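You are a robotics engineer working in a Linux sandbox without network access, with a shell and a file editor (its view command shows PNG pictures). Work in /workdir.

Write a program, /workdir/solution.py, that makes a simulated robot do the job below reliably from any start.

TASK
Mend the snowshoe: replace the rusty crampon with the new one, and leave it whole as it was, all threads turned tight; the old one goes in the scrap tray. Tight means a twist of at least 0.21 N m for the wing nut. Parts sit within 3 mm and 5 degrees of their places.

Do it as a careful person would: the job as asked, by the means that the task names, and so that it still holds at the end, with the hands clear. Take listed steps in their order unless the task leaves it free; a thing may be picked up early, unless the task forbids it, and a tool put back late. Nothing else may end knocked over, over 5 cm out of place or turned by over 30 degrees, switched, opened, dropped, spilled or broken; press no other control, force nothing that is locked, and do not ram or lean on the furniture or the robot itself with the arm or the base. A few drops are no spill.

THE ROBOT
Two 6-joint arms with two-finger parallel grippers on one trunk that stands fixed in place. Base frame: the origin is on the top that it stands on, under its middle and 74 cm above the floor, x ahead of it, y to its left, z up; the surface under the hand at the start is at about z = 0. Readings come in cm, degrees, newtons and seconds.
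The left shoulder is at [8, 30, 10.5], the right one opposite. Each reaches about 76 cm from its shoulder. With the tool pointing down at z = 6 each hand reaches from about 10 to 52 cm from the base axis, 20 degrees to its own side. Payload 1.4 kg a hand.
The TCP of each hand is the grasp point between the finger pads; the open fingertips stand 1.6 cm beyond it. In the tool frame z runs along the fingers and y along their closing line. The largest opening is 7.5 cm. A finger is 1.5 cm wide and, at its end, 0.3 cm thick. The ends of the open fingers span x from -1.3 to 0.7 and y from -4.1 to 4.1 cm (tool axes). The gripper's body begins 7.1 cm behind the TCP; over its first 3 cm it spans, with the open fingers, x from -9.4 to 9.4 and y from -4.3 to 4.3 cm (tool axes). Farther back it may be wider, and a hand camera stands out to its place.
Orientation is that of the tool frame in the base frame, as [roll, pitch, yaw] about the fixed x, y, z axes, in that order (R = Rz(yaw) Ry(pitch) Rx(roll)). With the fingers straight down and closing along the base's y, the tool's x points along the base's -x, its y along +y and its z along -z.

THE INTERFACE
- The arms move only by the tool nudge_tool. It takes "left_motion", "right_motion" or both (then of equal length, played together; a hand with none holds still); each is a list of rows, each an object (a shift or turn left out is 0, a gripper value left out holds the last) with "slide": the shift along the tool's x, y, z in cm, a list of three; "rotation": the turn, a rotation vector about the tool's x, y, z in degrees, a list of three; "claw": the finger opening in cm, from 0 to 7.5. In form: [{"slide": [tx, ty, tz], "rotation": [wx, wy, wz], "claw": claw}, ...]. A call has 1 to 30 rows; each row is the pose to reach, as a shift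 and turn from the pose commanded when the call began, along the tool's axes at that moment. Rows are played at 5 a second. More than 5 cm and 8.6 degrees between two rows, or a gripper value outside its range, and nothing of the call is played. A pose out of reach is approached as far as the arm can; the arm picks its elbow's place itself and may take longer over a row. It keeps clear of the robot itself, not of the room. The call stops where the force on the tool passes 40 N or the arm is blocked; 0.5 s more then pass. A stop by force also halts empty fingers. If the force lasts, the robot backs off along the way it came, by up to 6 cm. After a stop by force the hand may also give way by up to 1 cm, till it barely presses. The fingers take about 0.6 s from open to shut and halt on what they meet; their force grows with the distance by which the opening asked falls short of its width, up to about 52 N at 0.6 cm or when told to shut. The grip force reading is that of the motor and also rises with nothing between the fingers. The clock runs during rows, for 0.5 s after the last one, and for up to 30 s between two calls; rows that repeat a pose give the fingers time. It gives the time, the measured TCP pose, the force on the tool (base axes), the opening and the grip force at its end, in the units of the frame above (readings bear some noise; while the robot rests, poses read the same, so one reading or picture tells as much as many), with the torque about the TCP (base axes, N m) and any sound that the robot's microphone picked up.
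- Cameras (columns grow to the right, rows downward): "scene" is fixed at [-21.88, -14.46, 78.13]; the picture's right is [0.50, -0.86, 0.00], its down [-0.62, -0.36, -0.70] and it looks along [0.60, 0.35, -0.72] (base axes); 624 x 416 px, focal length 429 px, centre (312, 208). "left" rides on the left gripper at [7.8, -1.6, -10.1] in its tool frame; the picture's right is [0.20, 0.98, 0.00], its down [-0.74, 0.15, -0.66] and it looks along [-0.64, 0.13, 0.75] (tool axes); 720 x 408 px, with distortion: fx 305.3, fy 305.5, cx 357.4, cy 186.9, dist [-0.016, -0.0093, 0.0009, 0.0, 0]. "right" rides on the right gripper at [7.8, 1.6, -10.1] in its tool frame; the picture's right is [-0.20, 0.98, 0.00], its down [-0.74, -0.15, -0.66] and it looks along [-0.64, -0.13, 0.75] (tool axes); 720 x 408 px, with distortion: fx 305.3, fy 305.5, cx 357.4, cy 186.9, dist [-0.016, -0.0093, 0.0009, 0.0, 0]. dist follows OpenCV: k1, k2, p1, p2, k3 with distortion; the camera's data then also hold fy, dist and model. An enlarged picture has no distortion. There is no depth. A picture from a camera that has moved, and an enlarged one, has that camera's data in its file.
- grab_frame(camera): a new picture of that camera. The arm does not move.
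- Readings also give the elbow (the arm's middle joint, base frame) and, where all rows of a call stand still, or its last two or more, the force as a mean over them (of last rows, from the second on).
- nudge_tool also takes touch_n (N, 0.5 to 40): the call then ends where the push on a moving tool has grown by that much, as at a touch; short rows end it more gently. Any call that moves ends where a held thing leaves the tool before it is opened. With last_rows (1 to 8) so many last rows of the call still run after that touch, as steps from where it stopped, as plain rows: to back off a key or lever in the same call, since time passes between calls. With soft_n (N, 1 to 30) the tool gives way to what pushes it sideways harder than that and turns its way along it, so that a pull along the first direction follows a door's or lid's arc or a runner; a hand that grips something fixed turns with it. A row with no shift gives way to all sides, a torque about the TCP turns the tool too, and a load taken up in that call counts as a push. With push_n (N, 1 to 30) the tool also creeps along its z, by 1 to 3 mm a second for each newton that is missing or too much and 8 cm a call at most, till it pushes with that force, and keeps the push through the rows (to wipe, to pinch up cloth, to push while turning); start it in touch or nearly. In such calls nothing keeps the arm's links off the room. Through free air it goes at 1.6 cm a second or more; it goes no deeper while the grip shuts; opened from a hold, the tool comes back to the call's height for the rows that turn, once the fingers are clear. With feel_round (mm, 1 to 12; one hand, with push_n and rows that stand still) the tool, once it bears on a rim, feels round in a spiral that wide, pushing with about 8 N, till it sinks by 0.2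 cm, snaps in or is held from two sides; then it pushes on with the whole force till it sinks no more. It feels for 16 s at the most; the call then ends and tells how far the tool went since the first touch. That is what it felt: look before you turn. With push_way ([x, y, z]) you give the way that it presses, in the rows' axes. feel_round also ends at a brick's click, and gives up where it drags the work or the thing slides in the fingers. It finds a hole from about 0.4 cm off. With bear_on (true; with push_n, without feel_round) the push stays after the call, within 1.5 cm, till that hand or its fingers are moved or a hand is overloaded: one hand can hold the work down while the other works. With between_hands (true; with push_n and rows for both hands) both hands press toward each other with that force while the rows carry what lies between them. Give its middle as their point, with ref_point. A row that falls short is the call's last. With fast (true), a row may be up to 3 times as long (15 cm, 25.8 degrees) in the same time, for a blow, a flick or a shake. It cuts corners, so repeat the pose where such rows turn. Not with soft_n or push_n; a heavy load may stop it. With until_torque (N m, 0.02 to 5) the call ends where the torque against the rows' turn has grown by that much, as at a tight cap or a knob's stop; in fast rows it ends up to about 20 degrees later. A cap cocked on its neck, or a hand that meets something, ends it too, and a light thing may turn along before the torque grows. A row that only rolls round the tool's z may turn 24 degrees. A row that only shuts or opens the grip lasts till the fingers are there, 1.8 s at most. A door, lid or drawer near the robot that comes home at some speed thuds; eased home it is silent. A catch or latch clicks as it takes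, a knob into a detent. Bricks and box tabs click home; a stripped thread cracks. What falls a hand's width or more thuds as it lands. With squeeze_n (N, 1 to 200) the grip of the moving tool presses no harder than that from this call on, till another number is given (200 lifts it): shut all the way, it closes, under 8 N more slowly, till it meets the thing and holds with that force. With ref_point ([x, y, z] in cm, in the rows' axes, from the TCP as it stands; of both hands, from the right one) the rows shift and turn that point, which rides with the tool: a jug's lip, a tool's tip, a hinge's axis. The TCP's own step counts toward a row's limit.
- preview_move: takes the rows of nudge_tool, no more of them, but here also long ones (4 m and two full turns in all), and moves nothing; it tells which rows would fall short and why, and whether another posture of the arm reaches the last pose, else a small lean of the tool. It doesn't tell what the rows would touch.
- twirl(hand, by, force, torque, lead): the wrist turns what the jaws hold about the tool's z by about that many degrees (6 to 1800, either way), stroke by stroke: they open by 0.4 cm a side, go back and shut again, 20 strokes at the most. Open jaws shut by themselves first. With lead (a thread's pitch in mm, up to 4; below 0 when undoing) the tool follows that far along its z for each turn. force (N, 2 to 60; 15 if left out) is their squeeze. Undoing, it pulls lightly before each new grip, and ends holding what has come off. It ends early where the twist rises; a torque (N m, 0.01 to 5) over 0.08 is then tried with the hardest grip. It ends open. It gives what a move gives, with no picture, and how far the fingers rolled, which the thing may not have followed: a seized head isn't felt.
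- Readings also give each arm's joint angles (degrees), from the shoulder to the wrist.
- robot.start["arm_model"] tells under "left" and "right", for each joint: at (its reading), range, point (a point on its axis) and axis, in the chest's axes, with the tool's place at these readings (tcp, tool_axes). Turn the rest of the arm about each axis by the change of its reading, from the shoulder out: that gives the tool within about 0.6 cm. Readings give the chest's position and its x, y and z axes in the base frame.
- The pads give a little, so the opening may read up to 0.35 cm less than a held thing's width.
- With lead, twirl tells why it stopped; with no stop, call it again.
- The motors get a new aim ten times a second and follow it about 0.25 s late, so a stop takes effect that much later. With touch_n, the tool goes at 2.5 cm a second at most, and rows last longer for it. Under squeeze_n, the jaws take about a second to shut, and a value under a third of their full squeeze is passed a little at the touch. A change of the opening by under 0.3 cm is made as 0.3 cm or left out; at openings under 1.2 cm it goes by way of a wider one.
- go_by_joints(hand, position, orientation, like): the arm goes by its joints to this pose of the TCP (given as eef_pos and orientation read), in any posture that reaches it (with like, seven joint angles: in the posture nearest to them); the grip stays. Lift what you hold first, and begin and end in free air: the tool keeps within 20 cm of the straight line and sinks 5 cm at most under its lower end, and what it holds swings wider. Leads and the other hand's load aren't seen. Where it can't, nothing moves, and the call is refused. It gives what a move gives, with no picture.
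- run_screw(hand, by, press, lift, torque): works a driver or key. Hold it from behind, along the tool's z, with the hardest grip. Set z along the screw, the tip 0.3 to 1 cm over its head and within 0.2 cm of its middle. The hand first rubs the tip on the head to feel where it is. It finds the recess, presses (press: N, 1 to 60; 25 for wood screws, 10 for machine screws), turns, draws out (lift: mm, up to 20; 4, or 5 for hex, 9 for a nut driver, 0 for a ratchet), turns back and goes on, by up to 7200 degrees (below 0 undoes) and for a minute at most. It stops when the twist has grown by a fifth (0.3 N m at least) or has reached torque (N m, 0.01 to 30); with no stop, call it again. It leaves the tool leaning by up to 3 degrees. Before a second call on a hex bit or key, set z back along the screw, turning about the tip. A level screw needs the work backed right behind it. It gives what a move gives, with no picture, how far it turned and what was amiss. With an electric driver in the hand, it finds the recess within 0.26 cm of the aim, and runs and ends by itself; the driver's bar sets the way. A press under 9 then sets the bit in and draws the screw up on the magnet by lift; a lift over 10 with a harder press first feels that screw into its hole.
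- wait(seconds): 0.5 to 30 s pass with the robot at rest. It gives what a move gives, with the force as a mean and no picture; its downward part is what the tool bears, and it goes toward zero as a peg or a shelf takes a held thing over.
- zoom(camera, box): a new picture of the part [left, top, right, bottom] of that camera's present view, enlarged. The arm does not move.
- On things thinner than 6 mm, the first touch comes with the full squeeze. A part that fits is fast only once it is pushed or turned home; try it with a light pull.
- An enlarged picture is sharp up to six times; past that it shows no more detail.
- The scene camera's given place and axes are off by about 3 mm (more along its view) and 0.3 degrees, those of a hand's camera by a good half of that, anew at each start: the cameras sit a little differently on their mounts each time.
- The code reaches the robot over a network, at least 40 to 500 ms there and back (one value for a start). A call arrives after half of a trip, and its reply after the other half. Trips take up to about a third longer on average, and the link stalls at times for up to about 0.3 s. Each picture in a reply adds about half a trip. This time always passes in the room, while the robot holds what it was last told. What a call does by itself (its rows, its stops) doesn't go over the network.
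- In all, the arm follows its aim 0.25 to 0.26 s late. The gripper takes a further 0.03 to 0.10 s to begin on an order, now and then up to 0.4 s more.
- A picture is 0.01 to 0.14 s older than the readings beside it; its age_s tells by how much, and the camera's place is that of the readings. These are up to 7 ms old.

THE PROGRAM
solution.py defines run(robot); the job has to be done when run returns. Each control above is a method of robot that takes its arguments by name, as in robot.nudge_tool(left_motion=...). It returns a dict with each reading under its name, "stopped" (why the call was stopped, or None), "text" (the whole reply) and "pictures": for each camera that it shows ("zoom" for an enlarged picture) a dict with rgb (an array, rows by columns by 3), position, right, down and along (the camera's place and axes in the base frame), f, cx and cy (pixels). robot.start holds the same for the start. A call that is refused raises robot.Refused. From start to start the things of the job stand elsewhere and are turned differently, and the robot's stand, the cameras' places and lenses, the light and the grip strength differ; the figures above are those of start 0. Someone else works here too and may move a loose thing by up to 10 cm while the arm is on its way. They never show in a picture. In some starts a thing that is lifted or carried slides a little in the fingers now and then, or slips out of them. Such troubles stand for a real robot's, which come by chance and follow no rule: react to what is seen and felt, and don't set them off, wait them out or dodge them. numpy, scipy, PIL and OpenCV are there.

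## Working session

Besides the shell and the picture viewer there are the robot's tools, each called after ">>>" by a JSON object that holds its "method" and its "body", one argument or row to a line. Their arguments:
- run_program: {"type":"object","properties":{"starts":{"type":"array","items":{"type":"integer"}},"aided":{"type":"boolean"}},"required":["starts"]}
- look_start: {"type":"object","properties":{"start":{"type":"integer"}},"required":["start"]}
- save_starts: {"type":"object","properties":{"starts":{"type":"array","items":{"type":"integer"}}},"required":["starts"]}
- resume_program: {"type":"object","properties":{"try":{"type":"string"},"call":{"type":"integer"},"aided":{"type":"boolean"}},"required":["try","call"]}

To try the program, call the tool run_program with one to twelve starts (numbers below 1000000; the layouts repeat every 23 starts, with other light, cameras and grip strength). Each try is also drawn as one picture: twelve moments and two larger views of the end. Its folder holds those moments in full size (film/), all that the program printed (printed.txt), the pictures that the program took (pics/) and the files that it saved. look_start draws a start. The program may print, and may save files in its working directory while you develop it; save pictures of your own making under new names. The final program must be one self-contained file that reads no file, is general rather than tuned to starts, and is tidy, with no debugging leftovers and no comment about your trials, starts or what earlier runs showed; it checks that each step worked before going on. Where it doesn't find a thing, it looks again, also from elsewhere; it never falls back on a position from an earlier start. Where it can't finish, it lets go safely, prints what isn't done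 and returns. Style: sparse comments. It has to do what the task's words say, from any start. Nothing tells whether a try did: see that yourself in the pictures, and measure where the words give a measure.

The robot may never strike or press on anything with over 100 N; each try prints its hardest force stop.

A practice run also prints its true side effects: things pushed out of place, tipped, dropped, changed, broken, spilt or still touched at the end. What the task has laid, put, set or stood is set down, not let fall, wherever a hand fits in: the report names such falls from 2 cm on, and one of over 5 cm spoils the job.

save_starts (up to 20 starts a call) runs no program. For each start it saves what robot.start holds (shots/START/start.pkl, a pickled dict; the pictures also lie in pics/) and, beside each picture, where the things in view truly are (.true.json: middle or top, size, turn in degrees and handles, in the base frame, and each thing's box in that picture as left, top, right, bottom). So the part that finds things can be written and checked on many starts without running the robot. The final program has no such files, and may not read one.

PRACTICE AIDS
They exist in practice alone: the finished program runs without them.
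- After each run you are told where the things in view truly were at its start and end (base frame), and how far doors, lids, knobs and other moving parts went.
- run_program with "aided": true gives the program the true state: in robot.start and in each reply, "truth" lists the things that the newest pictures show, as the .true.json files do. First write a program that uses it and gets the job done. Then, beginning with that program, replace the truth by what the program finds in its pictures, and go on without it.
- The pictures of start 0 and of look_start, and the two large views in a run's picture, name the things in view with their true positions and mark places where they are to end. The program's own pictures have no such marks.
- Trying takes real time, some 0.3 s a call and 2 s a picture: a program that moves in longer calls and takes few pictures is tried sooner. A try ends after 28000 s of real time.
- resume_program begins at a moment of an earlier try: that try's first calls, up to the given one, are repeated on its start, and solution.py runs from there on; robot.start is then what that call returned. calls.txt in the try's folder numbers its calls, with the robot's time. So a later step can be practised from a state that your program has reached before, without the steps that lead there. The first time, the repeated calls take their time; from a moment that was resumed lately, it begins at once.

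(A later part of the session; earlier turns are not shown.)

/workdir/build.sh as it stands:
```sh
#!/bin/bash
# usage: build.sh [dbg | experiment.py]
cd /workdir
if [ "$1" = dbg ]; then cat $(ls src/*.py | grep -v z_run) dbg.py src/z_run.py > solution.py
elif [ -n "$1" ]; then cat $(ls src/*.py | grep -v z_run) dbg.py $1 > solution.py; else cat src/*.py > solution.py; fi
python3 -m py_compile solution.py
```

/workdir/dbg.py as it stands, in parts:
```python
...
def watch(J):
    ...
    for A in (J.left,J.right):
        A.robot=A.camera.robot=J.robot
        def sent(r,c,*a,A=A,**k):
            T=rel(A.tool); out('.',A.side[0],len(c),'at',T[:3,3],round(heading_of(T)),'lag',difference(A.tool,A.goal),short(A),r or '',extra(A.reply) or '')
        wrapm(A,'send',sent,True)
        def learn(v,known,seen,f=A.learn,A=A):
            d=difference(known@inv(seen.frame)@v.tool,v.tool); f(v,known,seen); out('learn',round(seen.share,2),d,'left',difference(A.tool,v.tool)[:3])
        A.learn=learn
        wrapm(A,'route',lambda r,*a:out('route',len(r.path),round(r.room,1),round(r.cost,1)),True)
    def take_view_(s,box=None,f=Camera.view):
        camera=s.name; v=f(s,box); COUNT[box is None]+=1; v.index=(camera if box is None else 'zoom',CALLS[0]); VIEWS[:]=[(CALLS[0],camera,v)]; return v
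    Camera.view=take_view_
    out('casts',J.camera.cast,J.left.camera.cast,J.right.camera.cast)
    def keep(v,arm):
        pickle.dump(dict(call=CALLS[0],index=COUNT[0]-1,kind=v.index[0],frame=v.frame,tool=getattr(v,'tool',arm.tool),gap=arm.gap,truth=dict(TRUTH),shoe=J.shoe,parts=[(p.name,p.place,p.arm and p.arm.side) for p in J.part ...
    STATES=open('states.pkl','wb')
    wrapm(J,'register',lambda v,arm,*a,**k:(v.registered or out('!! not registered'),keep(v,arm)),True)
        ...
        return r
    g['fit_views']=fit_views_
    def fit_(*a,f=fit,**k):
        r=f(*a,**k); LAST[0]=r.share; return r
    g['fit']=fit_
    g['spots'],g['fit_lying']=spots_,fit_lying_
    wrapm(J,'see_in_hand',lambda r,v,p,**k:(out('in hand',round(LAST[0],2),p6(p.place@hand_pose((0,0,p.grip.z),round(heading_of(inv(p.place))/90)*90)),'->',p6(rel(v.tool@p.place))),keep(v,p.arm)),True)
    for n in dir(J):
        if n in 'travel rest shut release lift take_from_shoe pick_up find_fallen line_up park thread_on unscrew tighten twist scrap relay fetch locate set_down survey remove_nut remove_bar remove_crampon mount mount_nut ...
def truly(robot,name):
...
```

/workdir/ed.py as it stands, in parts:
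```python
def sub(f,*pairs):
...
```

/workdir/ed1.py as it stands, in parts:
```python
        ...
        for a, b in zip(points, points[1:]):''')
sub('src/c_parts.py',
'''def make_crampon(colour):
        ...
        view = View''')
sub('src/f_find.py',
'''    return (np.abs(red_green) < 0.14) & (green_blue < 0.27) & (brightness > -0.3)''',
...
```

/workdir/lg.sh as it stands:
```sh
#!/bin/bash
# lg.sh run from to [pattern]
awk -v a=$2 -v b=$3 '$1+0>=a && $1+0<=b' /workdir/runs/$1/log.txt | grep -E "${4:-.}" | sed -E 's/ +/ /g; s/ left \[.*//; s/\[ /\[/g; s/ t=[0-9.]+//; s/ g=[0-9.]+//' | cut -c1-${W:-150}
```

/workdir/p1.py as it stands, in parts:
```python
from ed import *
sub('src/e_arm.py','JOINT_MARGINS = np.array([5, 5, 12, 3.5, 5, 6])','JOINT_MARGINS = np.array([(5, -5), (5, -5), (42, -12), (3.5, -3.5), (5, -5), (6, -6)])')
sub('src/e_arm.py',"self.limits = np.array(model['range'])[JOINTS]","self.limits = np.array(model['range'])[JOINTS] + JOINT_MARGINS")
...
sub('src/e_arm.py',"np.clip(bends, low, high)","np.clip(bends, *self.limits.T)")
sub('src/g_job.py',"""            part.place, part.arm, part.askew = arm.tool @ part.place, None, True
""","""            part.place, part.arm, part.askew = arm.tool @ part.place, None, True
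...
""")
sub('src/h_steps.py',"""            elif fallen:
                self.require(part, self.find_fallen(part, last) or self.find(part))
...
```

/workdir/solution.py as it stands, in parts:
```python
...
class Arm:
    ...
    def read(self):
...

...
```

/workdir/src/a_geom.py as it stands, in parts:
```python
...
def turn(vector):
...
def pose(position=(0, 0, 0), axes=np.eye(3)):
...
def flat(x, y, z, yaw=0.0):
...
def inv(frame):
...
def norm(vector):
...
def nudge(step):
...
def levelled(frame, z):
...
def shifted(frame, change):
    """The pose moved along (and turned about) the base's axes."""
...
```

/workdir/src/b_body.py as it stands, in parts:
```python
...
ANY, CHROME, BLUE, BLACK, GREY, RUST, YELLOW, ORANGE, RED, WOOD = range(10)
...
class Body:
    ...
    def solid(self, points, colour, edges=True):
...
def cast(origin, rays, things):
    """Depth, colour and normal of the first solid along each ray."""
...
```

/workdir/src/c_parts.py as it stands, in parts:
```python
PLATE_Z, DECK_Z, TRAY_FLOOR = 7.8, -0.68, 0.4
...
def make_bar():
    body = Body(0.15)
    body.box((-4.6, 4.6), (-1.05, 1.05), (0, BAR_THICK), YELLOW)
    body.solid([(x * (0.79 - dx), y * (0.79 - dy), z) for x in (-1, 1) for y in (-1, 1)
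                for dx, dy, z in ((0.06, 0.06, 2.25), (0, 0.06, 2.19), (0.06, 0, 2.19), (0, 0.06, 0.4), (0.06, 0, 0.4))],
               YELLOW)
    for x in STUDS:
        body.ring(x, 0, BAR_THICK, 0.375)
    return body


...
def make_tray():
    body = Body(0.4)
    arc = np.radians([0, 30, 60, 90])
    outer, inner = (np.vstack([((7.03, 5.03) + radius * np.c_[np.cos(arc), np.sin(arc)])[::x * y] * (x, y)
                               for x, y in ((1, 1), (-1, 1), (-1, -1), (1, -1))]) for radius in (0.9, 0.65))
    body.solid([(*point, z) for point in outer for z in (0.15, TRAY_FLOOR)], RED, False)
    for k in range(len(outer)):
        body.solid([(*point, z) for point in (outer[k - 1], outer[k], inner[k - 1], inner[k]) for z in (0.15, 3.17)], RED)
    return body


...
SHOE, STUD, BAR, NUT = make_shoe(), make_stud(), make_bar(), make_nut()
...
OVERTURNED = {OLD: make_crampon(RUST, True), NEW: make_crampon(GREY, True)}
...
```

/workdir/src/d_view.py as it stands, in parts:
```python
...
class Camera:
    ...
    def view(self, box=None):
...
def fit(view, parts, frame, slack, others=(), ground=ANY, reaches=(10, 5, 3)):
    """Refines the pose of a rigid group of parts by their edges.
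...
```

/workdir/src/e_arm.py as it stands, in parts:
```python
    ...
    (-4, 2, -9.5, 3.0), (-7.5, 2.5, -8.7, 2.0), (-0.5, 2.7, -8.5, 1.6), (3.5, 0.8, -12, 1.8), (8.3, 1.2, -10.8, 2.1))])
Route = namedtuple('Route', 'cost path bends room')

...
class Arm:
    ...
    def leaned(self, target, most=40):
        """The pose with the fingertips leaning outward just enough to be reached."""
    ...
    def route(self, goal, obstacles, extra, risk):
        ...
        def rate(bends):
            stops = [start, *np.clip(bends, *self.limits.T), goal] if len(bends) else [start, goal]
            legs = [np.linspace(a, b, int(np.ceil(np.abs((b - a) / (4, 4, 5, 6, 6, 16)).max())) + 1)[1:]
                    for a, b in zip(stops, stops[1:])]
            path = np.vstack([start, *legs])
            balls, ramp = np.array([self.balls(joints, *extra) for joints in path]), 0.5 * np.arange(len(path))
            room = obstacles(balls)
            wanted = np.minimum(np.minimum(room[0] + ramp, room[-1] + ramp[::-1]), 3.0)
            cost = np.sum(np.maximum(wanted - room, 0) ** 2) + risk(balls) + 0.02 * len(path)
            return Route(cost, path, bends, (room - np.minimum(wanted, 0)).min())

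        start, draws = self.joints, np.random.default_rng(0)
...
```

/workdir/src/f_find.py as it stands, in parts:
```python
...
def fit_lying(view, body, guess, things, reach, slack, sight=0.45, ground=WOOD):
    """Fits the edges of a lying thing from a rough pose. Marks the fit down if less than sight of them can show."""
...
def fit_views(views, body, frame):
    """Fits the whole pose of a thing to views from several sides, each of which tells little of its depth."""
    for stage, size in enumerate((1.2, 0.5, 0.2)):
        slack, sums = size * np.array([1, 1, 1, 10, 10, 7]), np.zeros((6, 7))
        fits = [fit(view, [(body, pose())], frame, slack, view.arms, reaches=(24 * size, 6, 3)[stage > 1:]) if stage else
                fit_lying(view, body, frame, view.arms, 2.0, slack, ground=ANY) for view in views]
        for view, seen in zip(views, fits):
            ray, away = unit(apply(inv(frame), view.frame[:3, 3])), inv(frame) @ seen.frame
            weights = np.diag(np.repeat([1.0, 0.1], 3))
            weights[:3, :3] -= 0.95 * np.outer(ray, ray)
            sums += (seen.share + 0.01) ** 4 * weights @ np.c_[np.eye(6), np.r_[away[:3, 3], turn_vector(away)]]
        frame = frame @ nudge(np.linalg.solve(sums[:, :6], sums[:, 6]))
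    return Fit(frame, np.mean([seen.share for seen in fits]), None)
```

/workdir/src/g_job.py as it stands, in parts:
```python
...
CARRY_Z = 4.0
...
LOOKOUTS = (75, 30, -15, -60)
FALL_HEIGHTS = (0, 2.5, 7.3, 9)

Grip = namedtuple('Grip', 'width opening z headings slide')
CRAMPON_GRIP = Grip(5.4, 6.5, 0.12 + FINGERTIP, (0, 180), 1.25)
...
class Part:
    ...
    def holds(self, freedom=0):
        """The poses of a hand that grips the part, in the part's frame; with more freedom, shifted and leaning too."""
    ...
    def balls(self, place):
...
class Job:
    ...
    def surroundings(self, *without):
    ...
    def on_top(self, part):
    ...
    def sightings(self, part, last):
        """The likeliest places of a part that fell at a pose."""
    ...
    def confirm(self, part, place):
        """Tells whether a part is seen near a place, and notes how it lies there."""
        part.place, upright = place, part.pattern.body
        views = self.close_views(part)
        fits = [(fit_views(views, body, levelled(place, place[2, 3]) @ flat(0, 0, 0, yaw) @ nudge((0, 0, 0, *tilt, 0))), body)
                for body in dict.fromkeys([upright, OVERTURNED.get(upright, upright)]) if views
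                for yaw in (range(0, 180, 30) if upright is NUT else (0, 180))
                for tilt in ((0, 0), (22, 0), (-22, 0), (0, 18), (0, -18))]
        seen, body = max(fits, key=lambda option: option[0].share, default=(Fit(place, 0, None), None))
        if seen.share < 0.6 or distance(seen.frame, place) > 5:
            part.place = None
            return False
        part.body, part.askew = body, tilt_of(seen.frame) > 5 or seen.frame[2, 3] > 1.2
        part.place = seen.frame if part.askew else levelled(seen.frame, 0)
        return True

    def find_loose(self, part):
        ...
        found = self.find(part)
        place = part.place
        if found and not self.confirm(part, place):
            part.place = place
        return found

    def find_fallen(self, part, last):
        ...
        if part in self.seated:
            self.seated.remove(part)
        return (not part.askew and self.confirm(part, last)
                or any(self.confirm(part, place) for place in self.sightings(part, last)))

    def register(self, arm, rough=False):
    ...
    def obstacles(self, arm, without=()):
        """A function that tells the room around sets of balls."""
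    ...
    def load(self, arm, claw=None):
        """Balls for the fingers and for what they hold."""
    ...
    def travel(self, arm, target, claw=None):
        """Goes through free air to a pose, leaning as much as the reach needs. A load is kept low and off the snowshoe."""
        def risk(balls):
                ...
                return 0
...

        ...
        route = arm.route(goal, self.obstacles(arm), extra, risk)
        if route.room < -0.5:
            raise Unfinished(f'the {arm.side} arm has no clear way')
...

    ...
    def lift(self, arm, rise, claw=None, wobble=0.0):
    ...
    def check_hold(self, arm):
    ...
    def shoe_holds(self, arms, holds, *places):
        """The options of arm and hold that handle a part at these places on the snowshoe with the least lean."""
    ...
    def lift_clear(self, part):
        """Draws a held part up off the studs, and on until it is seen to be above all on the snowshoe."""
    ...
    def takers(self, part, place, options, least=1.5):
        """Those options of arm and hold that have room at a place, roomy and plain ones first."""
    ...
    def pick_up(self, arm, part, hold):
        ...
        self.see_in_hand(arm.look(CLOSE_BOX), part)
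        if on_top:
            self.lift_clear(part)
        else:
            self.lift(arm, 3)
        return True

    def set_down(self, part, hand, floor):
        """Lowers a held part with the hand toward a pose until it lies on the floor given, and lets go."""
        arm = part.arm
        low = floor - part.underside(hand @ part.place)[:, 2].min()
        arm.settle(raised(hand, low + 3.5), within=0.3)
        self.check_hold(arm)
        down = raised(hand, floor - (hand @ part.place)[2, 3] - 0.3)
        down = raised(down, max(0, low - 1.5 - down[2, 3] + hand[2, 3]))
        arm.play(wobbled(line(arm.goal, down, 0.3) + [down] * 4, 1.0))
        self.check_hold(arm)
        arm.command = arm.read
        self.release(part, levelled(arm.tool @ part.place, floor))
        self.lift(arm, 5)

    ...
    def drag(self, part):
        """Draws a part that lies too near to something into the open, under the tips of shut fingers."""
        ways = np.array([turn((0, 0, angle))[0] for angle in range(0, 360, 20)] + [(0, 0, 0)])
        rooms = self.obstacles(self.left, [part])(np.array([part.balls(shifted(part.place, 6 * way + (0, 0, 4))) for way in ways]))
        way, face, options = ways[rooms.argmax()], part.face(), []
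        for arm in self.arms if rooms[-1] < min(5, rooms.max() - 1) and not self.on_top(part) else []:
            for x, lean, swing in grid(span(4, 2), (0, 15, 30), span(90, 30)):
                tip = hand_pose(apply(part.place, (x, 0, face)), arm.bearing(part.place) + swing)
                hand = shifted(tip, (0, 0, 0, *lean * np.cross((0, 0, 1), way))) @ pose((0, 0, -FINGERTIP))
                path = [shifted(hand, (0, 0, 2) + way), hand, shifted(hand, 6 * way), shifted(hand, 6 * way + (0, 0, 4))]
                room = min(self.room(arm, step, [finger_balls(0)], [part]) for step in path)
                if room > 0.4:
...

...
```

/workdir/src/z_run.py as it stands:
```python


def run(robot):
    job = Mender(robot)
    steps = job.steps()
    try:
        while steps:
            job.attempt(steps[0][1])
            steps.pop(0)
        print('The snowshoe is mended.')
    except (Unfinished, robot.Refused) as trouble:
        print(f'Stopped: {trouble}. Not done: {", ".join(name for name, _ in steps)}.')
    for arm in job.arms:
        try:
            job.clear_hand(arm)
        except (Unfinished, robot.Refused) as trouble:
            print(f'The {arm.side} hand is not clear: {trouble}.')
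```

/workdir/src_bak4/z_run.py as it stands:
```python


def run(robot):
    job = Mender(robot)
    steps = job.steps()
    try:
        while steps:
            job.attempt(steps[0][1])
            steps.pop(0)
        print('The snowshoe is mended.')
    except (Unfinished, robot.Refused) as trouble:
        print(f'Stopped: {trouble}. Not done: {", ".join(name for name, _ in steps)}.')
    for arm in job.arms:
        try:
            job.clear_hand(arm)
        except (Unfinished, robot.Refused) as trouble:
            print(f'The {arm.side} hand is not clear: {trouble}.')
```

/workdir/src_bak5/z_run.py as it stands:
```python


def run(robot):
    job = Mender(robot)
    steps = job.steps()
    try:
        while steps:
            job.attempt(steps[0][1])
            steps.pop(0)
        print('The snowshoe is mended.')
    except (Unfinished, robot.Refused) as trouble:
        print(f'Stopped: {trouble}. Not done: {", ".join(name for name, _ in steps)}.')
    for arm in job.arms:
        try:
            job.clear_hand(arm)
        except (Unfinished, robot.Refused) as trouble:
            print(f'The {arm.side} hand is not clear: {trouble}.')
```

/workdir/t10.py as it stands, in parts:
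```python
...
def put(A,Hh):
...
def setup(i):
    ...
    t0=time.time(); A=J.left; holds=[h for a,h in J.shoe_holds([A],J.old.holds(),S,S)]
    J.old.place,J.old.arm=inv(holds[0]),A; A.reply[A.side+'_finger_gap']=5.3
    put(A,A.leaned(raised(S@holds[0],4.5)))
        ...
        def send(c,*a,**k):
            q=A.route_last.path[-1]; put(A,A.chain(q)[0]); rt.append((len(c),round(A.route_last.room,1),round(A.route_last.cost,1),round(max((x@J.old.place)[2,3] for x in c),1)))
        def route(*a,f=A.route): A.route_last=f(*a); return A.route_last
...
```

```bash
cd /workdir && cp -r src src_bak6 && cat src/a_geom.py && cat > e1.py <<'E'
from ed import *
A,J,H,C,F='src/e_arm.py','src/g_job.py','src/h_steps.py','src/c_parts.py','src/f_find.py'
sub(A,"""            cost = np.sum(np.maximum(wanted - room, 0) ** 2) + risk(balls) + 0.02 * len(path)
            return Route(cost, path, bends, (room - np.minimum(wanted, 0)).min())
""","""            graze = np.maximum(np.minimum(wanted, 1) - room, 0)
            cost = np.sum(np.maximum(wanted - room, 0) ** 2 + 20 * graze) + risk(balls) + 0.02 * len(path)
            return Route(cost, path, bends, graze.max())
""")
sub(A,"'cost path bends room'","'cost path bends graze'")
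sub(J,"if route.room < -0.5:","if route.graze > 0.8:")
sub('dbg.py',"round(r.room,1),round(r.cost,1)","round(r.graze,1),round(r.cost,1)")
sub('t10.py',"route_last.room","route_last.graze")
sub(J,"""        if on_top:
            self.lift_clear(part)
        else:
            self.lift(arm, 3)
        return True
""","""        if on_top:
            self.lift_clear(part)
        else:
            self.lift_out(part)
        return True

    def lift_out(self, part):
        \"\"\"Lifts a held part off the table, first drawing it out from under whatever overhangs it.\"\"\"
        def room(way):
            steps = [way / 2 + (0, 0, 1)] + [way + (0, 0, rise) for rise in (1, 3, 5, 7)]
            return min(2, *[self.room(arm, arm.leaned(shifted(start, step)), self.load(arm)) for step in steps])

        arm, start = part.arm, part.arm.goal
        if room(np.zeros(3)) < 1.5:
            way = max(np.vstack([np.zeros(3), 2.5 * COMPASS, 5 * COMPASS]), key=lambda way: room(way) - norm(way) / 10)
            arm.play([arm.leaned(shifted(start, share * way + (0, 0, 1))) for share in np.linspace(0, 1, 8)])
            self.check_hold(arm)
        self.lift(arm, 3)
""")
sub(J,"FALL_HEIGHTS = (0, 2.5, 7.3, 9)\n","FALL_HEIGHTS = (0, 2.5, 7.3, 9)\nCOMPASS = np.array([turn((0, 0, angle))[0] for angle in range(0, 360, 20)])\n")
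sub(J,"""        ways = np.array([turn((0, 0, angle))[0] for angle in range(0, 360, 20)] + [(0, 0, 0)])
        rooms = self.obstacles(self.left, [part])(np.array([part.balls(shifted(part.place, 6 * way + (0, 0, 4))) for way in ways]))
        way, face, options = ways[rooms.argmax()], part.face(), []
        for arm in self.arms if rooms[-1] < min(5, rooms.max() - 1) and not self.on_top(part) else []:
""","""        ways = np.vstack([COMPASS, np.zeros(3)])
        ends = np.array([part.balls(shifted(part.place, 6 * way + (0, 0, 4))) for way in ways])
        rooms = self.obstacles(self.left, [part])(ends)
        way, face, options = ways[rooms.argmax()], part.face(), []
        helps = rooms[-1] < min(5, rooms.max() - 1) and not self.on_top(part) and part not in self.nuts
        for arm in self.arms if helps else []:
""")
sub(J,"""                path = [shifted(hand, (0, 0, 2) + way), hand, shifted(hand, 6 * way), shifted(hand, 6 * way + (0, 0, 4))]
""","""                path = [shifted(hand, far * way + (0, 0, up)) for far, up in ((1, 2), (0, 0), (6, 0), (6, 4))]
""")
sub(J,"""        if found and not self.confirm(part, place):
            part.place = place
        return found
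""","""        if found and not self.confirm(part, place) and part not in self.nuts:
            part.place = place
        return part.place is not None
""")
sub(J,"""        return (not part.askew and self.confirm(part, last)
                or any(self.confirm(part, place) for place in self.sightings(part, last)))
""","""        drop = cast(last[:3, 3] + (0, 0, 0.5), np.array([[0, 0, -1.0]]), self.surroundings())[0][0] - 0.5
        below = levelled(last, max(last[2, 3] - drop, 0))
        if (part in self.nuts or not part.askew) and self.confirm(part, below):
            return True
        return any(self.confirm(part, place) for place in self.sightings(part, last))
""")
sub(J,"""        fits = [(fit_views(views, body, levelled(place, place[2, 3]) @ flat(0, 0, 0, yaw) @ nudge((0, 0, 0, *tilt, 0))), body)
                for body in dict.fromkeys([upright, OVERTURNED.get(upright, upright)]) if views
                for yaw in (range(0, 180, 30) if upright is NUT else (0, 180))
                for tilt in ((0, 0), (22, 0), (-22, 0), (0, 18), (0, -18))]
""","""        guesses = [levelled(place, place[2, 3]) @ flat(0, 0, 0, yaw) @ nudge((0, 0, 0, *tilt, 0))
                   for yaw in (range(0, 180, 30) if upright is NUT else (0, 180))
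                   for tilt in ((0, 0), (22, 0), (-22, 0), (0, 18), (0, -18))]
        bodies = dict.fromkeys([upright, OVERTURNED.get(upright, upright)])
        fits = [(fit_views(views, body, guess), body) for body in bodies for guess in guesses if views]
""")
sub(J,'''"""Goes through free air to a pose, leaning as much as the reach needs. A load is kept low and off the snowshoe."""''','''"""Goes through free air to a pose, leaning as the reach needs. A load is kept low and off the snowshoe."""''')
sub(C,"""    body.solid([(x * (0.79 - dx), y * (0.79 - dy), z) for x in (-1, 1) for y in (-1, 1)
                for dx, dy, z in ((0.06, 0.06, 2.25), (0, 0.06, 2.19), (0.06, 0, 2.19), (0, 0.06, 0.4), (0.06, 0, 0.4))],
               YELLOW)
""","""    knob = ((0.73, 0.73, 2.25), (0.79, 0.73, 2.19), (0.73, 0.79, 2.19), (0.79, 0.73, 0.4), (0.73, 0.79, 0.4))
    body.solid([(sx * x, sy * y, z) for sx in (-1, 1) for sy in (-1, 1) for x, y, z in knob], YELLOW)
""")
sub(C,"""        body.solid([(*point, z) for point in (outer[k - 1], outer[k], inner[k - 1], inner[k]) for z in (0.15, 3.17)], RED)
""","""        corners = outer[k - 1], outer[k], inner[k - 1], inner[k]
        body.solid([(*point, z) for point in corners for z in (0.15, 3.17)], RED)
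""")
sub(F,"""        fits = [fit(view, [(body, pose())], frame, slack, view.arms, reaches=(24 * size, 6, 3)[stage > 1:]) if stage else
                fit_lying(view, body, frame, view.arms, 2.0, slack, ground=ANY) for view in views]
""","""        reaches = (24 * size, 6, 3)[stage > 1:]
        fits = [fit(view, [(body, pose())], frame, slack, view.arms, reaches=reaches) if stage
                else fit_lying(view, body, frame, view.arms, 2.0, slack, ground=ANY) for view in views]
""")
sub('dbg.py',"lay_on_table drag'","lay_on_table drag lift_out'")
E
python e1.py; awk 'length>120 {print FILENAME": "FNR": "length}' src/*.py
cat > t51.py <<'E'
from t10 import *
for (x,y,yaw) in ((21.18,-1.19,-32),(21.48,1.26,-7),(19.5,0,90),(18.5,6,60),(5,-13.5,0),(-12,-13,0)):
    J=setup(19); A=J.left; S=J.shoe
    place=S@flat(x,y,-7.8,yaw); J.new.place=place
    tk=J.takers(J.new,place,J.shoe_holds(J.arms,J.new.holds(1),S))
    if not tk: print((x,y,yaw),'no takers'); continue
    A,hold=tk[0]; put(A,place@hold); A.reply[A.side+'_finger_gap']=5.36; J.new.place,J.new.arm=inv(hold),A
    def play(p,*a,**k): put(A,p[-1]); print('  to',(inv(S)@p[-1]@J.new.place)[:3,3],'room',round(float(J.room(A,p[-1],J.load(A))),1))
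    A.play=play
    def route(*a,f=A.route):
        r=f(*a); ob=J.obstacles(A); print('  route',len(r.path),round(r.graze,1),round(r.cost,1),np.array([ob(A.balls(q,*J.load(A))) for q in r.path]).round(1)); return r
    A.route=route; A.send=lambda *a,**k:None
    print((x,y,yaw),A.side); t0=time.time(); J.lift_out(J.new); print('  t',round(time.time()-t0,1))
    J.travel(A,levelled(S,PLATE_Z+CARRY_Z+1.5)@inv(J.new.place))
E
python t51.py
```

```text
"""Replace the rusty crampon of a snowshoe. Lengths are in cm, angles in degrees, poses are 4x4 matrices."""
from collections import namedtuple

import cv2
import numpy as np
from scipy.spatial import ConvexHull
from scipy.spatial.transform import Rotation


# ---------------------------------------------------------------- poses

def turn(vector):
    return Rotation.from_rotvec(vector, degrees=True).as_matrix()


def turn_vector(matrix):
    return Rotation.from_matrix(matrix[:3, :3]).as_rotvec(degrees=True)


def pose(position=(0, 0, 0), axes=np.eye(3)):
    result = np.eye(4)
    result[:3, :3], result[:3, 3] = axes, position
    return result


def flat(x, y, z, yaw=0.0):
    return pose((x, y, z), turn((0, 0, yaw)))


def inv(frame):
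    return pose(-frame[:3, :3].T @ frame[:3, 3], frame[:3, :3].T)


def apply(frame, points):
    return np.asarray(points, float) @ frame[:3, :3].T + frame[:3, 3]


def wrap(angle, period=360.0):
    return (angle + period / 2) % period - period / 2


def yaw_of(frame):
    return np.degrees(np.arctan2(frame[1, 0] - frame[0, 1], frame[0, 0] + frame[1, 1]))


def tilt_of(frame):
    return np.degrees(np.arccos(np.clip(frame[2, 2], -1, 1)))


def unit(vectors):
    return vectors / np.maximum(np.linalg.norm(vectors, axis=-1, keepdims=True), 1e-9)


def norm(vector):
    return float(np.linalg.norm(vector))


def nudge(step):
    return pose(step[:3], turn(step[3:]))


def levelled(frame, z):
    return flat(frame[0, 3], frame[1, 3], z, yaw_of(frame))


def difference(a, b):
    return np.r_[a[:3, 3] - b[:3, 3], turn_vector(a[:3, :3] @ b[:3, :3].T)]


def distance(a, b):
    return norm(a[:3, 3] - b[:3, 3])


def shifted(frame, change):
    """The pose moved along (and turned about) the base's axes."""
    change = np.r_[change, np.zeros(6 - len(change))]
    return pose(frame[:3, 3] + change[:3], turn(change[3:]) @ frame[:3, :3])


def raised(frame, height):
    return shifted(frame, (0, 0, height))


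def line(a, b, step=2.0, angle=7.5):
    change = difference(b, a)
    count = int(max(1, np.ceil(norm(change[:3]) / step), np.ceil(norm(change[3:]) / angle)))
    return [shifted(a, change * k / count) for k in range(1, count + 1)]


def grid(*axes):
    return np.stack(np.meshgrid(*axes, indexing='ij'), -1).reshape(-1, len(axes))


def span(half, step):
    return np.arange(-round(half / step), round(half / step) + 1) * step
(21.18, -1.19, -32) left
  to [23.68 -1.43 -6.82] room 1.1
  to [23.69 -1.44 -3.83] room 1.7
  t 0.7
  route 14 0.0 8.1 [1.7 1.9 2.9 4.2 4.2 4.2 4.2 4.2 4.1 4.  4.1 4.1 3.9 3.3]
(21.48, 1.26, -7) left
  to [26.31  2.55 -6.81] room 2.0
  to [26.31  2.55 -3.81] room 3.1
  t 0.7
  route 15 0.0 8.3 [3.1 3.5 3.7 3.8 3.9 4.  4.  4.1 4.1 3.9 4.  4.1 4.2 3.7 3.3]
(19.5, 0, 90) no takers
(18.5, 6, 60) left
  to [19.79 10.83 -6.8 ] room 0.8
  to [19.79 10.83 -3.8 ] room 1.5
  t 0.7
  route 17 0.0 4.6 [1.5 1.9 2.4 2.8 3.1 3.4 3.6 3.7 3.8 3.8 4.  2.9 3.3 3.8 4.2 3.8 3.3]
(5, -13.5, 0) no takers
(-12, -13, 0) no takers
```

```bash
cd /workdir && ./build.sh dbg && python -c "import ast;ast.parse(open('solution.py').read())"
```

```text
(no output)
```

>>> {"method": "run_program", "body": {
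  "starts": [318,320,322,323,324,325,326,327,328,329,330,331]
}}

```text
start 318: the program ran to its end; ended at 1292 s after 545 calls; force stops 0; side effects: none; picture: runs/035_start318/film.png
truly, at the start (base frame, cm): crampon middle [14.9, 4.5, 1.1], turned -167.0 degrees; clamp bar middle [30.7, 18.7, 9.3], turned -135.0 degrees; wing nut middle [33.2, 21.2, 9.9], turned -135.0 degrees; wing nut middle [28.3, 16.3, 9.9], turned -135.0 degrees; rusty crampon middle [30.8, 18.7, 8.9], turned -135.0 degrees; snowshoe middle [34.6, 22.5, 6.0], turned -135.0 degrees; leaflet middle [44.3, -3.6, 13.3], turned -125.0 degrees; scrap tray middle [62.0, 44.3, 1.6], turned -165.0 degrees; leaflet middle [73.3, -16.7, 13.3], turned 45.0 degrees
truly, at the end (base frame, cm): crampon middle [30.3, 18.3, 8.9], turned -134.0 degrees; clamp bar middle [30.2, 18.2, 9.3], turned -134.0 degrees; wing nut middle [32.7, 20.7, 9.9], turned 163.0 degrees; wing nut middle [27.9, 15.8, 9.9], turned 153.0 degrees; rusty crampon middle [61.5, 44.4, 1.5], turned -12.0 degrees; scrap top [62.0, 44.3, 0.4], turned -165.0 degrees; snowshoe middle [34.1, 22.0, 6.0], turned -134.0 degrees; scrap tray middle [62.0, 44.3, 1.6], turned -165.0 degrees
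The snowshoe is mended.

start 320: the program ran to its end; ended at 1131 s after 545 calls; force stops 0; side effects: none; picture: runs/035_start320/film.png
truly, at the start (base frame, cm): crampon middle [22.4, -12.2, 1.1], turned 31.0 degrees; clamp bar middle [33.5, 20.0, 9.3], turned -90.0 degrees; wing nut middle [33.5, 23.4, 9.9], turned -90.0 degrees; wing nut middle [33.5, 16.6, 9.9], turned -90.0 degrees; rusty crampon middle [33.5, 20.0, 8.9], turned -90.0 degrees; snowshoe middle [33.5, 25.4, 6.0], turned -90.0 degrees; leaflet middle [56.2, 19.8, 13.3], turned -100.0 degrees; scrap tray middle [29.9, 63.2, 1.6], turned -113.0 degrees
truly, at the end (base frame, cm): crampon middle [33.5, 19.4, 8.9], turned -89.0 degrees; clamp bar middle [33.5, 19.4, 9.3], turned -89.0 degrees; wing nut middle [33.5, 22.8, 9.9], turned 167.0 degrees; wing nut middle [33.6, 16.0, 9.9], turned 155.0 degrees; rusty crampon middle [30.2, 63.5, 1.5], turned 67.0 degrees; scrap top [29.9, 63.2, 0.4], turned -113.0 degrees; scrap tray middle [29.9, 63.2, 1.6], turned -113.0 degrees; snowshoe middle [33.5, 24.8, 6.0], turned -89.0 degrees; leaflet middle [56.2, 19.8, 13.3], turned -100.0 degrees
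The snowshoe is mended.

start 322: the program ran to its end; ended at 1050 s after 530 calls; force stops 0; side effects: none; picture: runs/035_start322/film.png
truly, at the start (base frame, cm): crampon middle [21.0, -9.7, 1.1], turned -108.0 degrees; clamp bar middle [30.7, 11.7, 9.3], turned -135.0 degrees; wing nut middle [33.2, 14.1, 9.9], turned -135.0 degrees; wing nut middle [28.3, 9.3, 9.9], turned -135.0 degrees; rusty crampon middle [30.8, 11.7, 8.9], turned -135.0 degrees; scrap top [63.9, 35.7, 0.4], turned -122.0 degrees; snowshoe middle [34.6, 15.4, 6.0], turned -135.0 degrees; scrap tray middle [63.9, 35.7, 1.6], turned -122.0 degrees; leaflet middle [56.2, -0.8, 13.3], turned -131.0 degrees; leaflet middle [73.3, -23.8, 13.3], turned 45.0 degrees; long tube middle [71.1, -53.5, 8.3], turned 45.0 degrees
truly, at the end (base frame, cm): crampon middle [30.7, 11.7, 8.9], turned -135.0 degrees; clamp bar middle [30.6, 11.7, 9.3], turned -135.0 degrees; wing nut middle [33.1, 14.1, 9.9], turned 140.0 degrees; wing nut middle [28.3, 9.2, 9.9], turned 139.0 degrees; rusty crampon middle [64.5, 36.1, 1.5], turned -110.0 degrees; scrap top [63.9, 35.7, 0.4], turned -122.0 degrees; snowshoe middle [34.5, 15.4, 6.0], turned -135.0 degrees
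The snowshoe is mended.

start 323: the program ran to its end; ended at 1214 s after 550 calls; force stops 0; side effects: none; picture: runs/035_start323/film.png
truly, at the start (base frame, cm): crampon middle [29.9, -4.0, 1.1], turned -19.0 degrees; clamp bar middle [33.5, 20.0, 9.3], turned -90.0 degrees; wing nut middle [33.5, 23.4, 9.9], turned -90.0 degrees; wing nut middle [33.5, 16.6, 9.9], turned -90.0 degrees; rusty crampon middle [33.5, 20.0, 8.9], turned -90.0 degrees; snowshoe middle [33.5, 25.4, 6.0], turned -90.0 degrees; leaflet middle [56.8, 26.6, 13.3], turned -80.0 degrees; scrap tray middle [22.5, 60.8, 1.6], turned -112.0 degrees
truly, at the end (base frame, cm): crampon middle [33.5, 19.8, 8.9], turned -88.0 degrees; clamp bar middle [33.5, 19.8, 9.3], turned -88.0 degrees; wing nut middle [33.5, 23.2, 9.9], turned 167.0 degrees; wing nut middle [33.6, 16.4, 9.9], turned 154.0 degrees; rusty crampon middle [22.5, 61.0, 1.5], turned 68.0 degrees; scrap top [22.5, 60.8, 0.4], turned -112.0 degrees; scrap tray middle [22.5, 60.8, 1.6], turned -112.0 degrees; snowshoe middle [33.5, 25.2, 6.0], turned -89.0 degrees; leaflet middle [56.8, 26.6, 13.3], turned -80.0 degrees
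The snowshoe is mended.

start 324: the program ran to its end; ended at 1327 s after 607 calls; force stops 0; side effects: none; picture: runs/035_start324/film.png
truly, at the start (base frame, cm): crampon middle [42.1, -17.7, 1.1], turned 178.0 degrees; clamp bar middle [33.5, 10.0, 9.3], turned -90.0 degrees; wing nut middle [33.5, 13.4, 9.9], turned -90.0 degrees; wing nut middle [33.5, 6.6, 9.9], turned -90.0 degrees; rusty crampon middle [33.5, 10.0, 8.9], turned -90.0 degrees; scrap top [34.9, 53.4, 0.4], turned -109.0 degrees; snowshoe middle [33.5, 15.4, 6.0], turned -90.0 degrees; leaflet middle [61.6, 26.5, 13.3], turned -92.0 degrees; scrap tray middle [34.9, 53.4, 1.6], turned -109.0 degrees
truly, at the end (base frame, cm): crampon middle [33.3, 10.2, 8.9], turned -90.0 degrees; clamp bar middle [33.3, 10.2, 9.3], turned -90.0 degrees; wing nut middle [33.4, 13.5, 9.9], turned 148.0 degrees; wing nut middle [33.4, 6.7, 9.9], turned 141.0 degrees; rusty crampon middle [35.0, 53.7, 1.5], turned 72.0 degrees; scrap top [34.9, 53.4, 0.4], turned -109.0 degrees; scrap tray middle [34.9, 53.4, 1.6], turned -109.0 degrees; snowshoe middle [33.4, 15.5, 6.0], turned -90.0 degrees
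Trying again: the new crampon left the fingers.
The snowshoe is mended.

start 325: the program ran to its end; ended at 1198 s after 529 calls; force stops 0; side effects: none; picture: runs/035_start325/film.png
truly, at the start (base frame, cm): crampon middle [39.3, -15.0, 1.1], turned 159.0 degrees; clamp bar middle [33.5, 20.0, 9.3], turned -90.0 degrees; wing nut middle [33.5, 23.4, 9.9], turned -90.0 degrees; wing nut middle [33.5, 16.6, 9.9], turned -90.0 degrees; rusty crampon middle [33.5, 20.0, 8.9], turned -90.0 degrees; scrap top [35.3, 59.6, 0.4], turned -69.0 degrees; snowshoe middle [33.5, 25.4, 6.0], turned -90.0 degrees; leaflet middle [60.3, 29.8, 13.3], turned -84.0 degrees; scrap tray middle [35.3, 59.6, 1.6], turned -69.0 degrees
truly, at the end (base frame, cm): crampon middle [33.5, 19.5, 8.9], turned -89.0 degrees; clamp bar middle [33.5, 19.6, 9.3], turned -89.0 degrees; wing nut middle [33.5, 23.0, 9.9], turned 165.0 degrees; wing nut middle [33.6, 16.2, 9.9], turned 157.0 degrees; rusty crampon middle [35.6, 59.9, 1.5], turned -69.0 degrees; scrap tray middle [35.3, 59.6, 1.6], turned -69.0 degrees; snowshoe middle [33.5, 25.0, 6.0], turned -89.0 degrees; leaflet middle [60.3, 29.8, 13.3], turned -84.0 degrees
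The snowshoe is mended.

start 326: the program ran to its end; ended at 1090 s after 547 calls; force stops 0; side effects: none; picture: runs/035_start326/film.png
truly, at the start (base frame, cm): crampon middle [27.2, -26.8, 1.1], turned -63.0 degrees; clamp bar middle [33.5, 10.0, 9.3], turned -90.0 degrees; wing nut middle [33.5, 13.4, 9.9], turned -90.0 degrees; wing nut middle [33.5, 6.6, 9.9], turned -90.0 degrees; rusty crampon middle [33.5, 10.0, 8.9], turned -90.0 degrees; scrap top [35.1, 49.5, 0.4], turned -120.0 degrees; snowshoe middle [33.5, 15.4, 6.0], turned -90.0 degrees; leaflet middle [57.2, 25.6, 13.3], turned -94.0 degrees; scrap tray middle [35.1, 49.5, 1.6], turned -120.0 degrees
truly, at the end (base frame, cm): crampon middle [33.6, 9.6, 8.9], turned -89.0 degrees; clamp bar middle [33.5, 9.6, 9.3], turned -89.0 degrees; wing nut middle [33.5, 12.9, 9.9], turned 146.0 degrees; wing nut middle [33.6, 6.1, 9.9], turned 139.0 degrees; rusty crampon middle [35.4, 49.6, 1.5], turned 61.0 degrees; scrap top [35.1, 49.5, 0.4], turned -120.0 degrees; scrap tray middle [35.1, 49.5, 1.6], turned -120.0 degrees; snowshoe middle [33.5, 14.9, 6.0], turned -89.0 degrees; leaflet middle [57.2, 25.6, 13.3], turned -94.0 degrees
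The snowshoe is mended.

start 327: the program ran to its end; ended at 1080 s after 541 calls; force stops 0; side effects: none; picture: runs/035_start327/film.png
truly, at the start (base frame, cm): crampon middle [27.9, -9.1, 1.1], turned -45.0 degrees; clamp bar middle [33.5, 20.0, 9.3], turned -90.0 degrees; wing nut middle [33.5, 23.4, 9.9], turned -90.0 degrees; wing nut middle [33.5, 16.6, 9.9], turned -90.0 degrees; rusty crampon middle [33.5, 20.0, 8.9], turned -90.0 degrees; snowshoe middle [33.5, 25.4, 6.0], turned -90.0 degrees; leaflet middle [58.6, 30.8, 13.3], turned -80.0 degrees; scrap tray middle [30.1, 62.6, 1.6], turned -106.0 degrees
truly, at the end (base frame, cm): crampon middle [33.5, 19.1, 8.9], turned -89.0 degrees; clamp bar middle [33.5, 19.1, 9.3], turned -89.0 degrees; wing nut middle [33.5, 22.4, 9.9], turned 168.0 degrees; wing nut middle [33.6, 15.6, 9.9], turned 161.0 degrees; rusty crampon middle [30.1, 62.7, 1.5], turned 74.0 degrees; scrap tray middle [30.1, 62.6, 1.6], turned -106.0 degrees; snowshoe middle [33.5, 24.4, 6.0], turned -89.0 degrees; leaflet middle [58.6, 30.8, 13.3], turned -80.0 degrees
The snowshoe is mended.

start 328: the program ran to its end; ended at 1156 s after 565 calls; force stops 0; side effects: none; picture: runs/035_start328/film.png
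truly, at the start (base frame, cm): crampon middle [15.8, -16.1, 1.1], turned 55.0 degrees; clamp bar middle [23.7, 4.6, 9.3], turned -135.0 degrees; wing nut middle [26.1, 7.0, 9.9], turned -135.0 degrees; wing nut middle [21.3, 2.2, 9.9], turned -135.0 degrees; rusty crampon middle [23.7, 4.6, 8.9], turned -135.0 degrees; scrap top [56.0, 32.3, 0.4], turned -148.0 degrees; scrap tray middle [56.0, 32.3, 1.6], turned -148.0 degrees; snowshoe middle [27.5, 8.4, 6.0], turned -135.0 degrees; leaflet middle [44.6, -18.1, 13.3], turned -128.0 degrees
truly, at the end (base frame, cm): crampon middle [23.3, 4.3, 8.9], turned -134.0 degrees; clamp bar middle [23.3, 4.3, 9.3], turned -134.0 degrees; wing nut middle [25.8, 6.7, 9.9], turned 129.0 degrees; wing nut middle [21.0, 1.8, 9.9], turned 122.0 degrees; rusty crampon middle [56.7, 32.7, 1.5], turned 32.0 degrees; scrap top [56.0, 32.3, 0.4], turned -148.0 degrees; leaflet middle [44.6, -18.1, 13.3], turned -128.0 degrees; scrap tray middle [56.0, 32.3, 1.6], turned -148.0 degrees; snowshoe middle [27.2, 8.1, 6.0], turned -134.0 degrees
The snowshoe is mended.

start 329: the program ran to its end; ended at 1165 s after 533 calls; force stops 0; side effects: none; picture: runs/035_start329/film.png
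truly, at the start (base frame, cm): crampon middle [21.0, -13.9, 1.1], turned 168.0 degrees; clamp bar middle [30.7, 11.7, 9.3], turned -135.0 degrees; wing nut middle [33.2, 14.1, 9.9], turned -135.0 degrees; wing nut middle [28.3, 9.3, 9.9], turned -135.0 degrees; rusty crampon middle [30.8, 11.7, 8.9], turned -135.0 degrees; scrap top [60.7, 43.4, 0.4], turned -169.0 degrees; snowshoe middle [34.6, 15.4, 6.0], turned -135.0 degrees; scrap tray middle [60.7, 43.4, 1.6], turned -169.0 degrees; leaflet middle [55.4, 0.9, 13.3], turned -147.0 degrees; leaflet middle [73.3, -23.8, 13.3], turned 45.0 degrees; long tube middle [71.1, -53.5, 8.3], turned 45.0 degrees
truly, at the end (base frame, cm): crampon middle [30.2, 11.1, 8.9], turned -134.0 degrees; clamp bar middle [30.2, 11.1, 9.3], turned -134.0 degrees; wing nut middle [32.6, 13.5, 9.9], turned 148.0 degrees; wing nut middle [27.9, 8.6, 9.9], turned 136.0 degrees; rusty crampon middle [62.3, 43.5, 1.5], turned 11.0 degrees; scrap top [60.7, 43.4, 0.4], turned -169.0 degrees; snowshoe middle [34.0, 14.9, 6.0], turned -134.0 degrees; scrap tray middle [60.7, 43.4, 1.6], turned -169.0 degrees
The snowshoe is mended.

start 330: the program ran to its end; ended at 1030 s after 534 calls; force stops 0; side effects: none; picture: runs/035_start330/film.png
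truly, at the start (base frame, cm): crampon middle [15.3, -4.2, 1.1], turned -157.0 degrees; clamp bar middle [27.2, 15.2, 9.3], turned -135.0 degrees; wing nut middle [29.6, 17.6, 9.9], turned -135.0 degrees; wing nut middle [24.8, 12.8, 9.9], turned -135.0 degrees; rusty crampon middle [27.2, 15.2, 8.9], turned -135.0 degrees; scrap top [48.1, 50.2, 0.4], turned -151.0 degrees; snowshoe middle [31.1, 19.0, 6.0], turned -135.0 degrees; scrap tray middle [48.1, 50.2, 1.6], turned -151.0 degrees; leaflet middle [59.2, 5.0, 13.3], turned -136.0 degrees; leaflet middle [69.7, -20.2, 13.3], turned 45.0 degrees; long tube middle [67.6, -49.9, 8.3], turned 45.0 degrees
truly, at the end (base frame, cm): crampon middle [27.0, 14.9, 8.9], turned -134.0 degrees; clamp bar middle [26.9, 15.0, 9.3], turned -134.0 degrees; wing nut middle [29.4, 17.4, 9.9], turned 154.0 degrees; wing nut middle [24.7, 12.5, 9.9], turned 142.0 degrees; rusty crampon middle [47.2, 49.8, 1.5], turned 29.0 degrees; scrap top [48.1, 50.2, 0.4], turned -151.0 degrees; scrap tray middle [48.1, 50.2, 1.6], turned -151.0 degrees; snowshoe middle [30.8, 18.8, 6.0], turned -134.0 degrees
The snowshoe is mended.

start 331: the program ran to its end; ended at 1350 s after 563 calls; force stops 0; side effects: none; picture: runs/035_start331/film.png
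truly, at the start (base frame, cm): crampon middle [11.5, -10.6, 1.1], turned 155.0 degrees; clamp bar middle [30.7, 11.7, 9.3], turned -135.0 degrees; wing nut middle [33.2, 14.1, 9.9], turned -135.0 degrees; wing nut middle [28.3, 9.3, 9.9], turned -135.0 degrees; rusty crampon middle [30.8, 11.7, 8.9], turned -135.0 degrees; scrap top [50.6, 47.7, 0.4], turned -103.0 degrees; snowshoe middle [34.6, 15.4, 6.0], turned -135.0 degrees; leaflet middle [47.4, -8.7, 13.3], turned -141.0 degrees; scrap tray middle [50.6, 47.7, 1.6], turned -103.0 degrees; leaflet middle [73.3, -23.8, 13.3], turned 45.0 degrees; long tube middle [71.1, -53.5, 8.3], turned 45.0 degrees
truly, at the end (base frame, cm): crampon middle [30.6, 11.5, 8.9], turned -134.0 degrees; clamp bar middle [30.6, 11.5, 9.3], turned -134.0 degrees; wing nut middle [33.0, 13.9, 9.9], turned 149.0 degrees; wing nut middle [28.2, 9.0, 9.9], turned 142.0 degrees; rusty crampon middle [50.6, 48.1, 1.5], turned 77.0 degrees; scrap tray middle [50.6, 47.7, 1.6], turned -103.0 degrees; snowshoe middle [34.4, 15.3, 6.0], turned -134.0 degrees
Trying again: the rusty crampon was not between the fingers.
The snowshoe is mended.
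```

```bash
cd /workdir && ls runs | tail -13 | tr '\n' ' ' && echo && grep -n "!!" runs/035_start331/log.txt | sed -E 's/ +/ /g' | cut -c1-140 | head -20; N=$(grep -m1 "was not between" runs/035_start331/log.txt | awk '{print $1}'); W=200 ./lg.sh 035_start331 $((N-9)) $((N+1))
```

```text
034_start321 035_start318 035_start320 035_start322 035_start323 035_start324 035_start325 035_start326 035_start327 035_start328 035_start329 035_start330 035_start331 
399: 223 !! not registered
406: 227 !! not registered
424: 235 !! shut Lost('the rusty crampon was not between the fingers')
425: 235 !! take_from_shoe Lost('the rusty crampon was not between the fingers')
426: 235 !! remove_crampon Lost('the rusty crampon was not between the fingers')
604: 314 !! not registered
607: 316 !! not registered
612: 319 !! not registered
619: 322 !! not registered
895: 483 !! not registered
 226 . l 3 at [-19.51 0.24 4.36] 90 lag [0.09 -0.07 0.06 -0.34 0.2 0.01] F=[1.4, -0.4, 0.0] T=[-0.04, -0.01, -0.04] gap=2.5 roll=-32.6 
 227 !! not registered
 227 standing [-19.58 0.13 -0.68 0. 0. -0.26]
 227 remove_crampon
 227 rest right
 227 take_from_shoe rusty crampon
 227 travel 6.5
 227 route 14 0.0 0.3
 228 . l 13 at [-0.19 0.19 5.15] 0 lag [0.26 -0.04 0.3 0.18 -0.14 0.4 ] F=[2.7, -1.9, 2.9] T=[0.03, -0.02, 0.02] gap=6.51 roll=-88.1 
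 229 . l 20 at [0.05 0.08 4.42] 0 lag [0.02 -0.09 0.04 0.05 -0.14 0.13] F=[-0.6, 0.0, -0.7] T=[-0.01, 0.01, 0.01] gap=6.51 roll=-88.0 
 230 learn 0.79 [-0.1 -0.1 0.06 -0.09 0.4 -0.3 ]
 230 standing [-0.04 -0.03 0. 0. 0. 0. ]
 231 . l 20 at [-0.13 0.08 4.26] 0 lag [0.14 -0.01 0.13 -0.03 -0.2 -0.02] F=[-0.5, 0.3, -1.4] T=[-0.01, -0.02, 0.02] gap=6.51 roll=-88.4 
 232 learn 0.86 [0.07 0.13 -0. -0.32 0.06 0.2 ]
 232 standing [-0.05 -0.06 0. 0. 0. -0. ]
 233 . l 17 at [-0.01 -0.26 1.56] 0 lag [-0.18 0.11 0.01 -0.08 0.02 0.07] F=[-1.7, 0.9, -0.7] T=[-0.02, 0.01, 0.0] gap=6.51 roll=-88.1 
 233 shut rusty crampon
 234 . l 1 at [0.01 -0.29 1.58] 0 lag [-0.22 0.12 0.03 0.06 0.02 0.17] F=[-2.0, 2.1, -0.5] T=[0.2, 0.17, 0.07] gap=5.97 roll=-87.9 
 235 . l 1 at [-0. -0.29 1.59] 0 lag [-0.21 0.13 0.04 0.06 0.02 0.27] F=[-2.0, 0.9, -0.7] T=[-0.04, -0.03, 0.01] gap=6.47 roll=-87.9 
 235 !! shut Lost('the rusty crampon was not between the fingers')
 235 !! take_from_shoe Lost('the rusty crampon was not between the fingers')
 235 !! remove_crampon Lost('the rusty crampon was not between the fingers')
 235 lift 4.41
 236 . l 5 at [0.01 -0.23 5.83] 0 lag [-0.17 0.08 -0.13 0.27 0.23 0.17] F=[-1.2, 0.9, -2.1] T=[-0.03, -0.04, -0.04] gap=6.47 roll=-88.0 
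 236 lift right -1.13
 236 locate rusty crampon
 236 rest
 236 travel
 236 route 22 0.0 0.7
```

```bash
cd /workdir && for d in runs/035_*; do echo -n "${d#runs/035_start}: "; grep -iE "torque against|twist" $d/log.txt | grep -E " \. l " | sed -E 's/.*T=\[[^,]*, [^,]*, ([^]]*)\].*/\1/' | tr '\n' ' '; echo; done; grep -iE "torque against|twist" runs/035_start322/log.txt | grep -E " \. l " | tail -2 | sed -E 's/ +/ /g' | cut -c1-420; grep -il -E "crack|thud" runs/035_*/log.txt
```

```text
318: 
320: 
322: 
323: 
324: 
325: 
326: 
327: 
328: 
329: 
330: 
331: 
```

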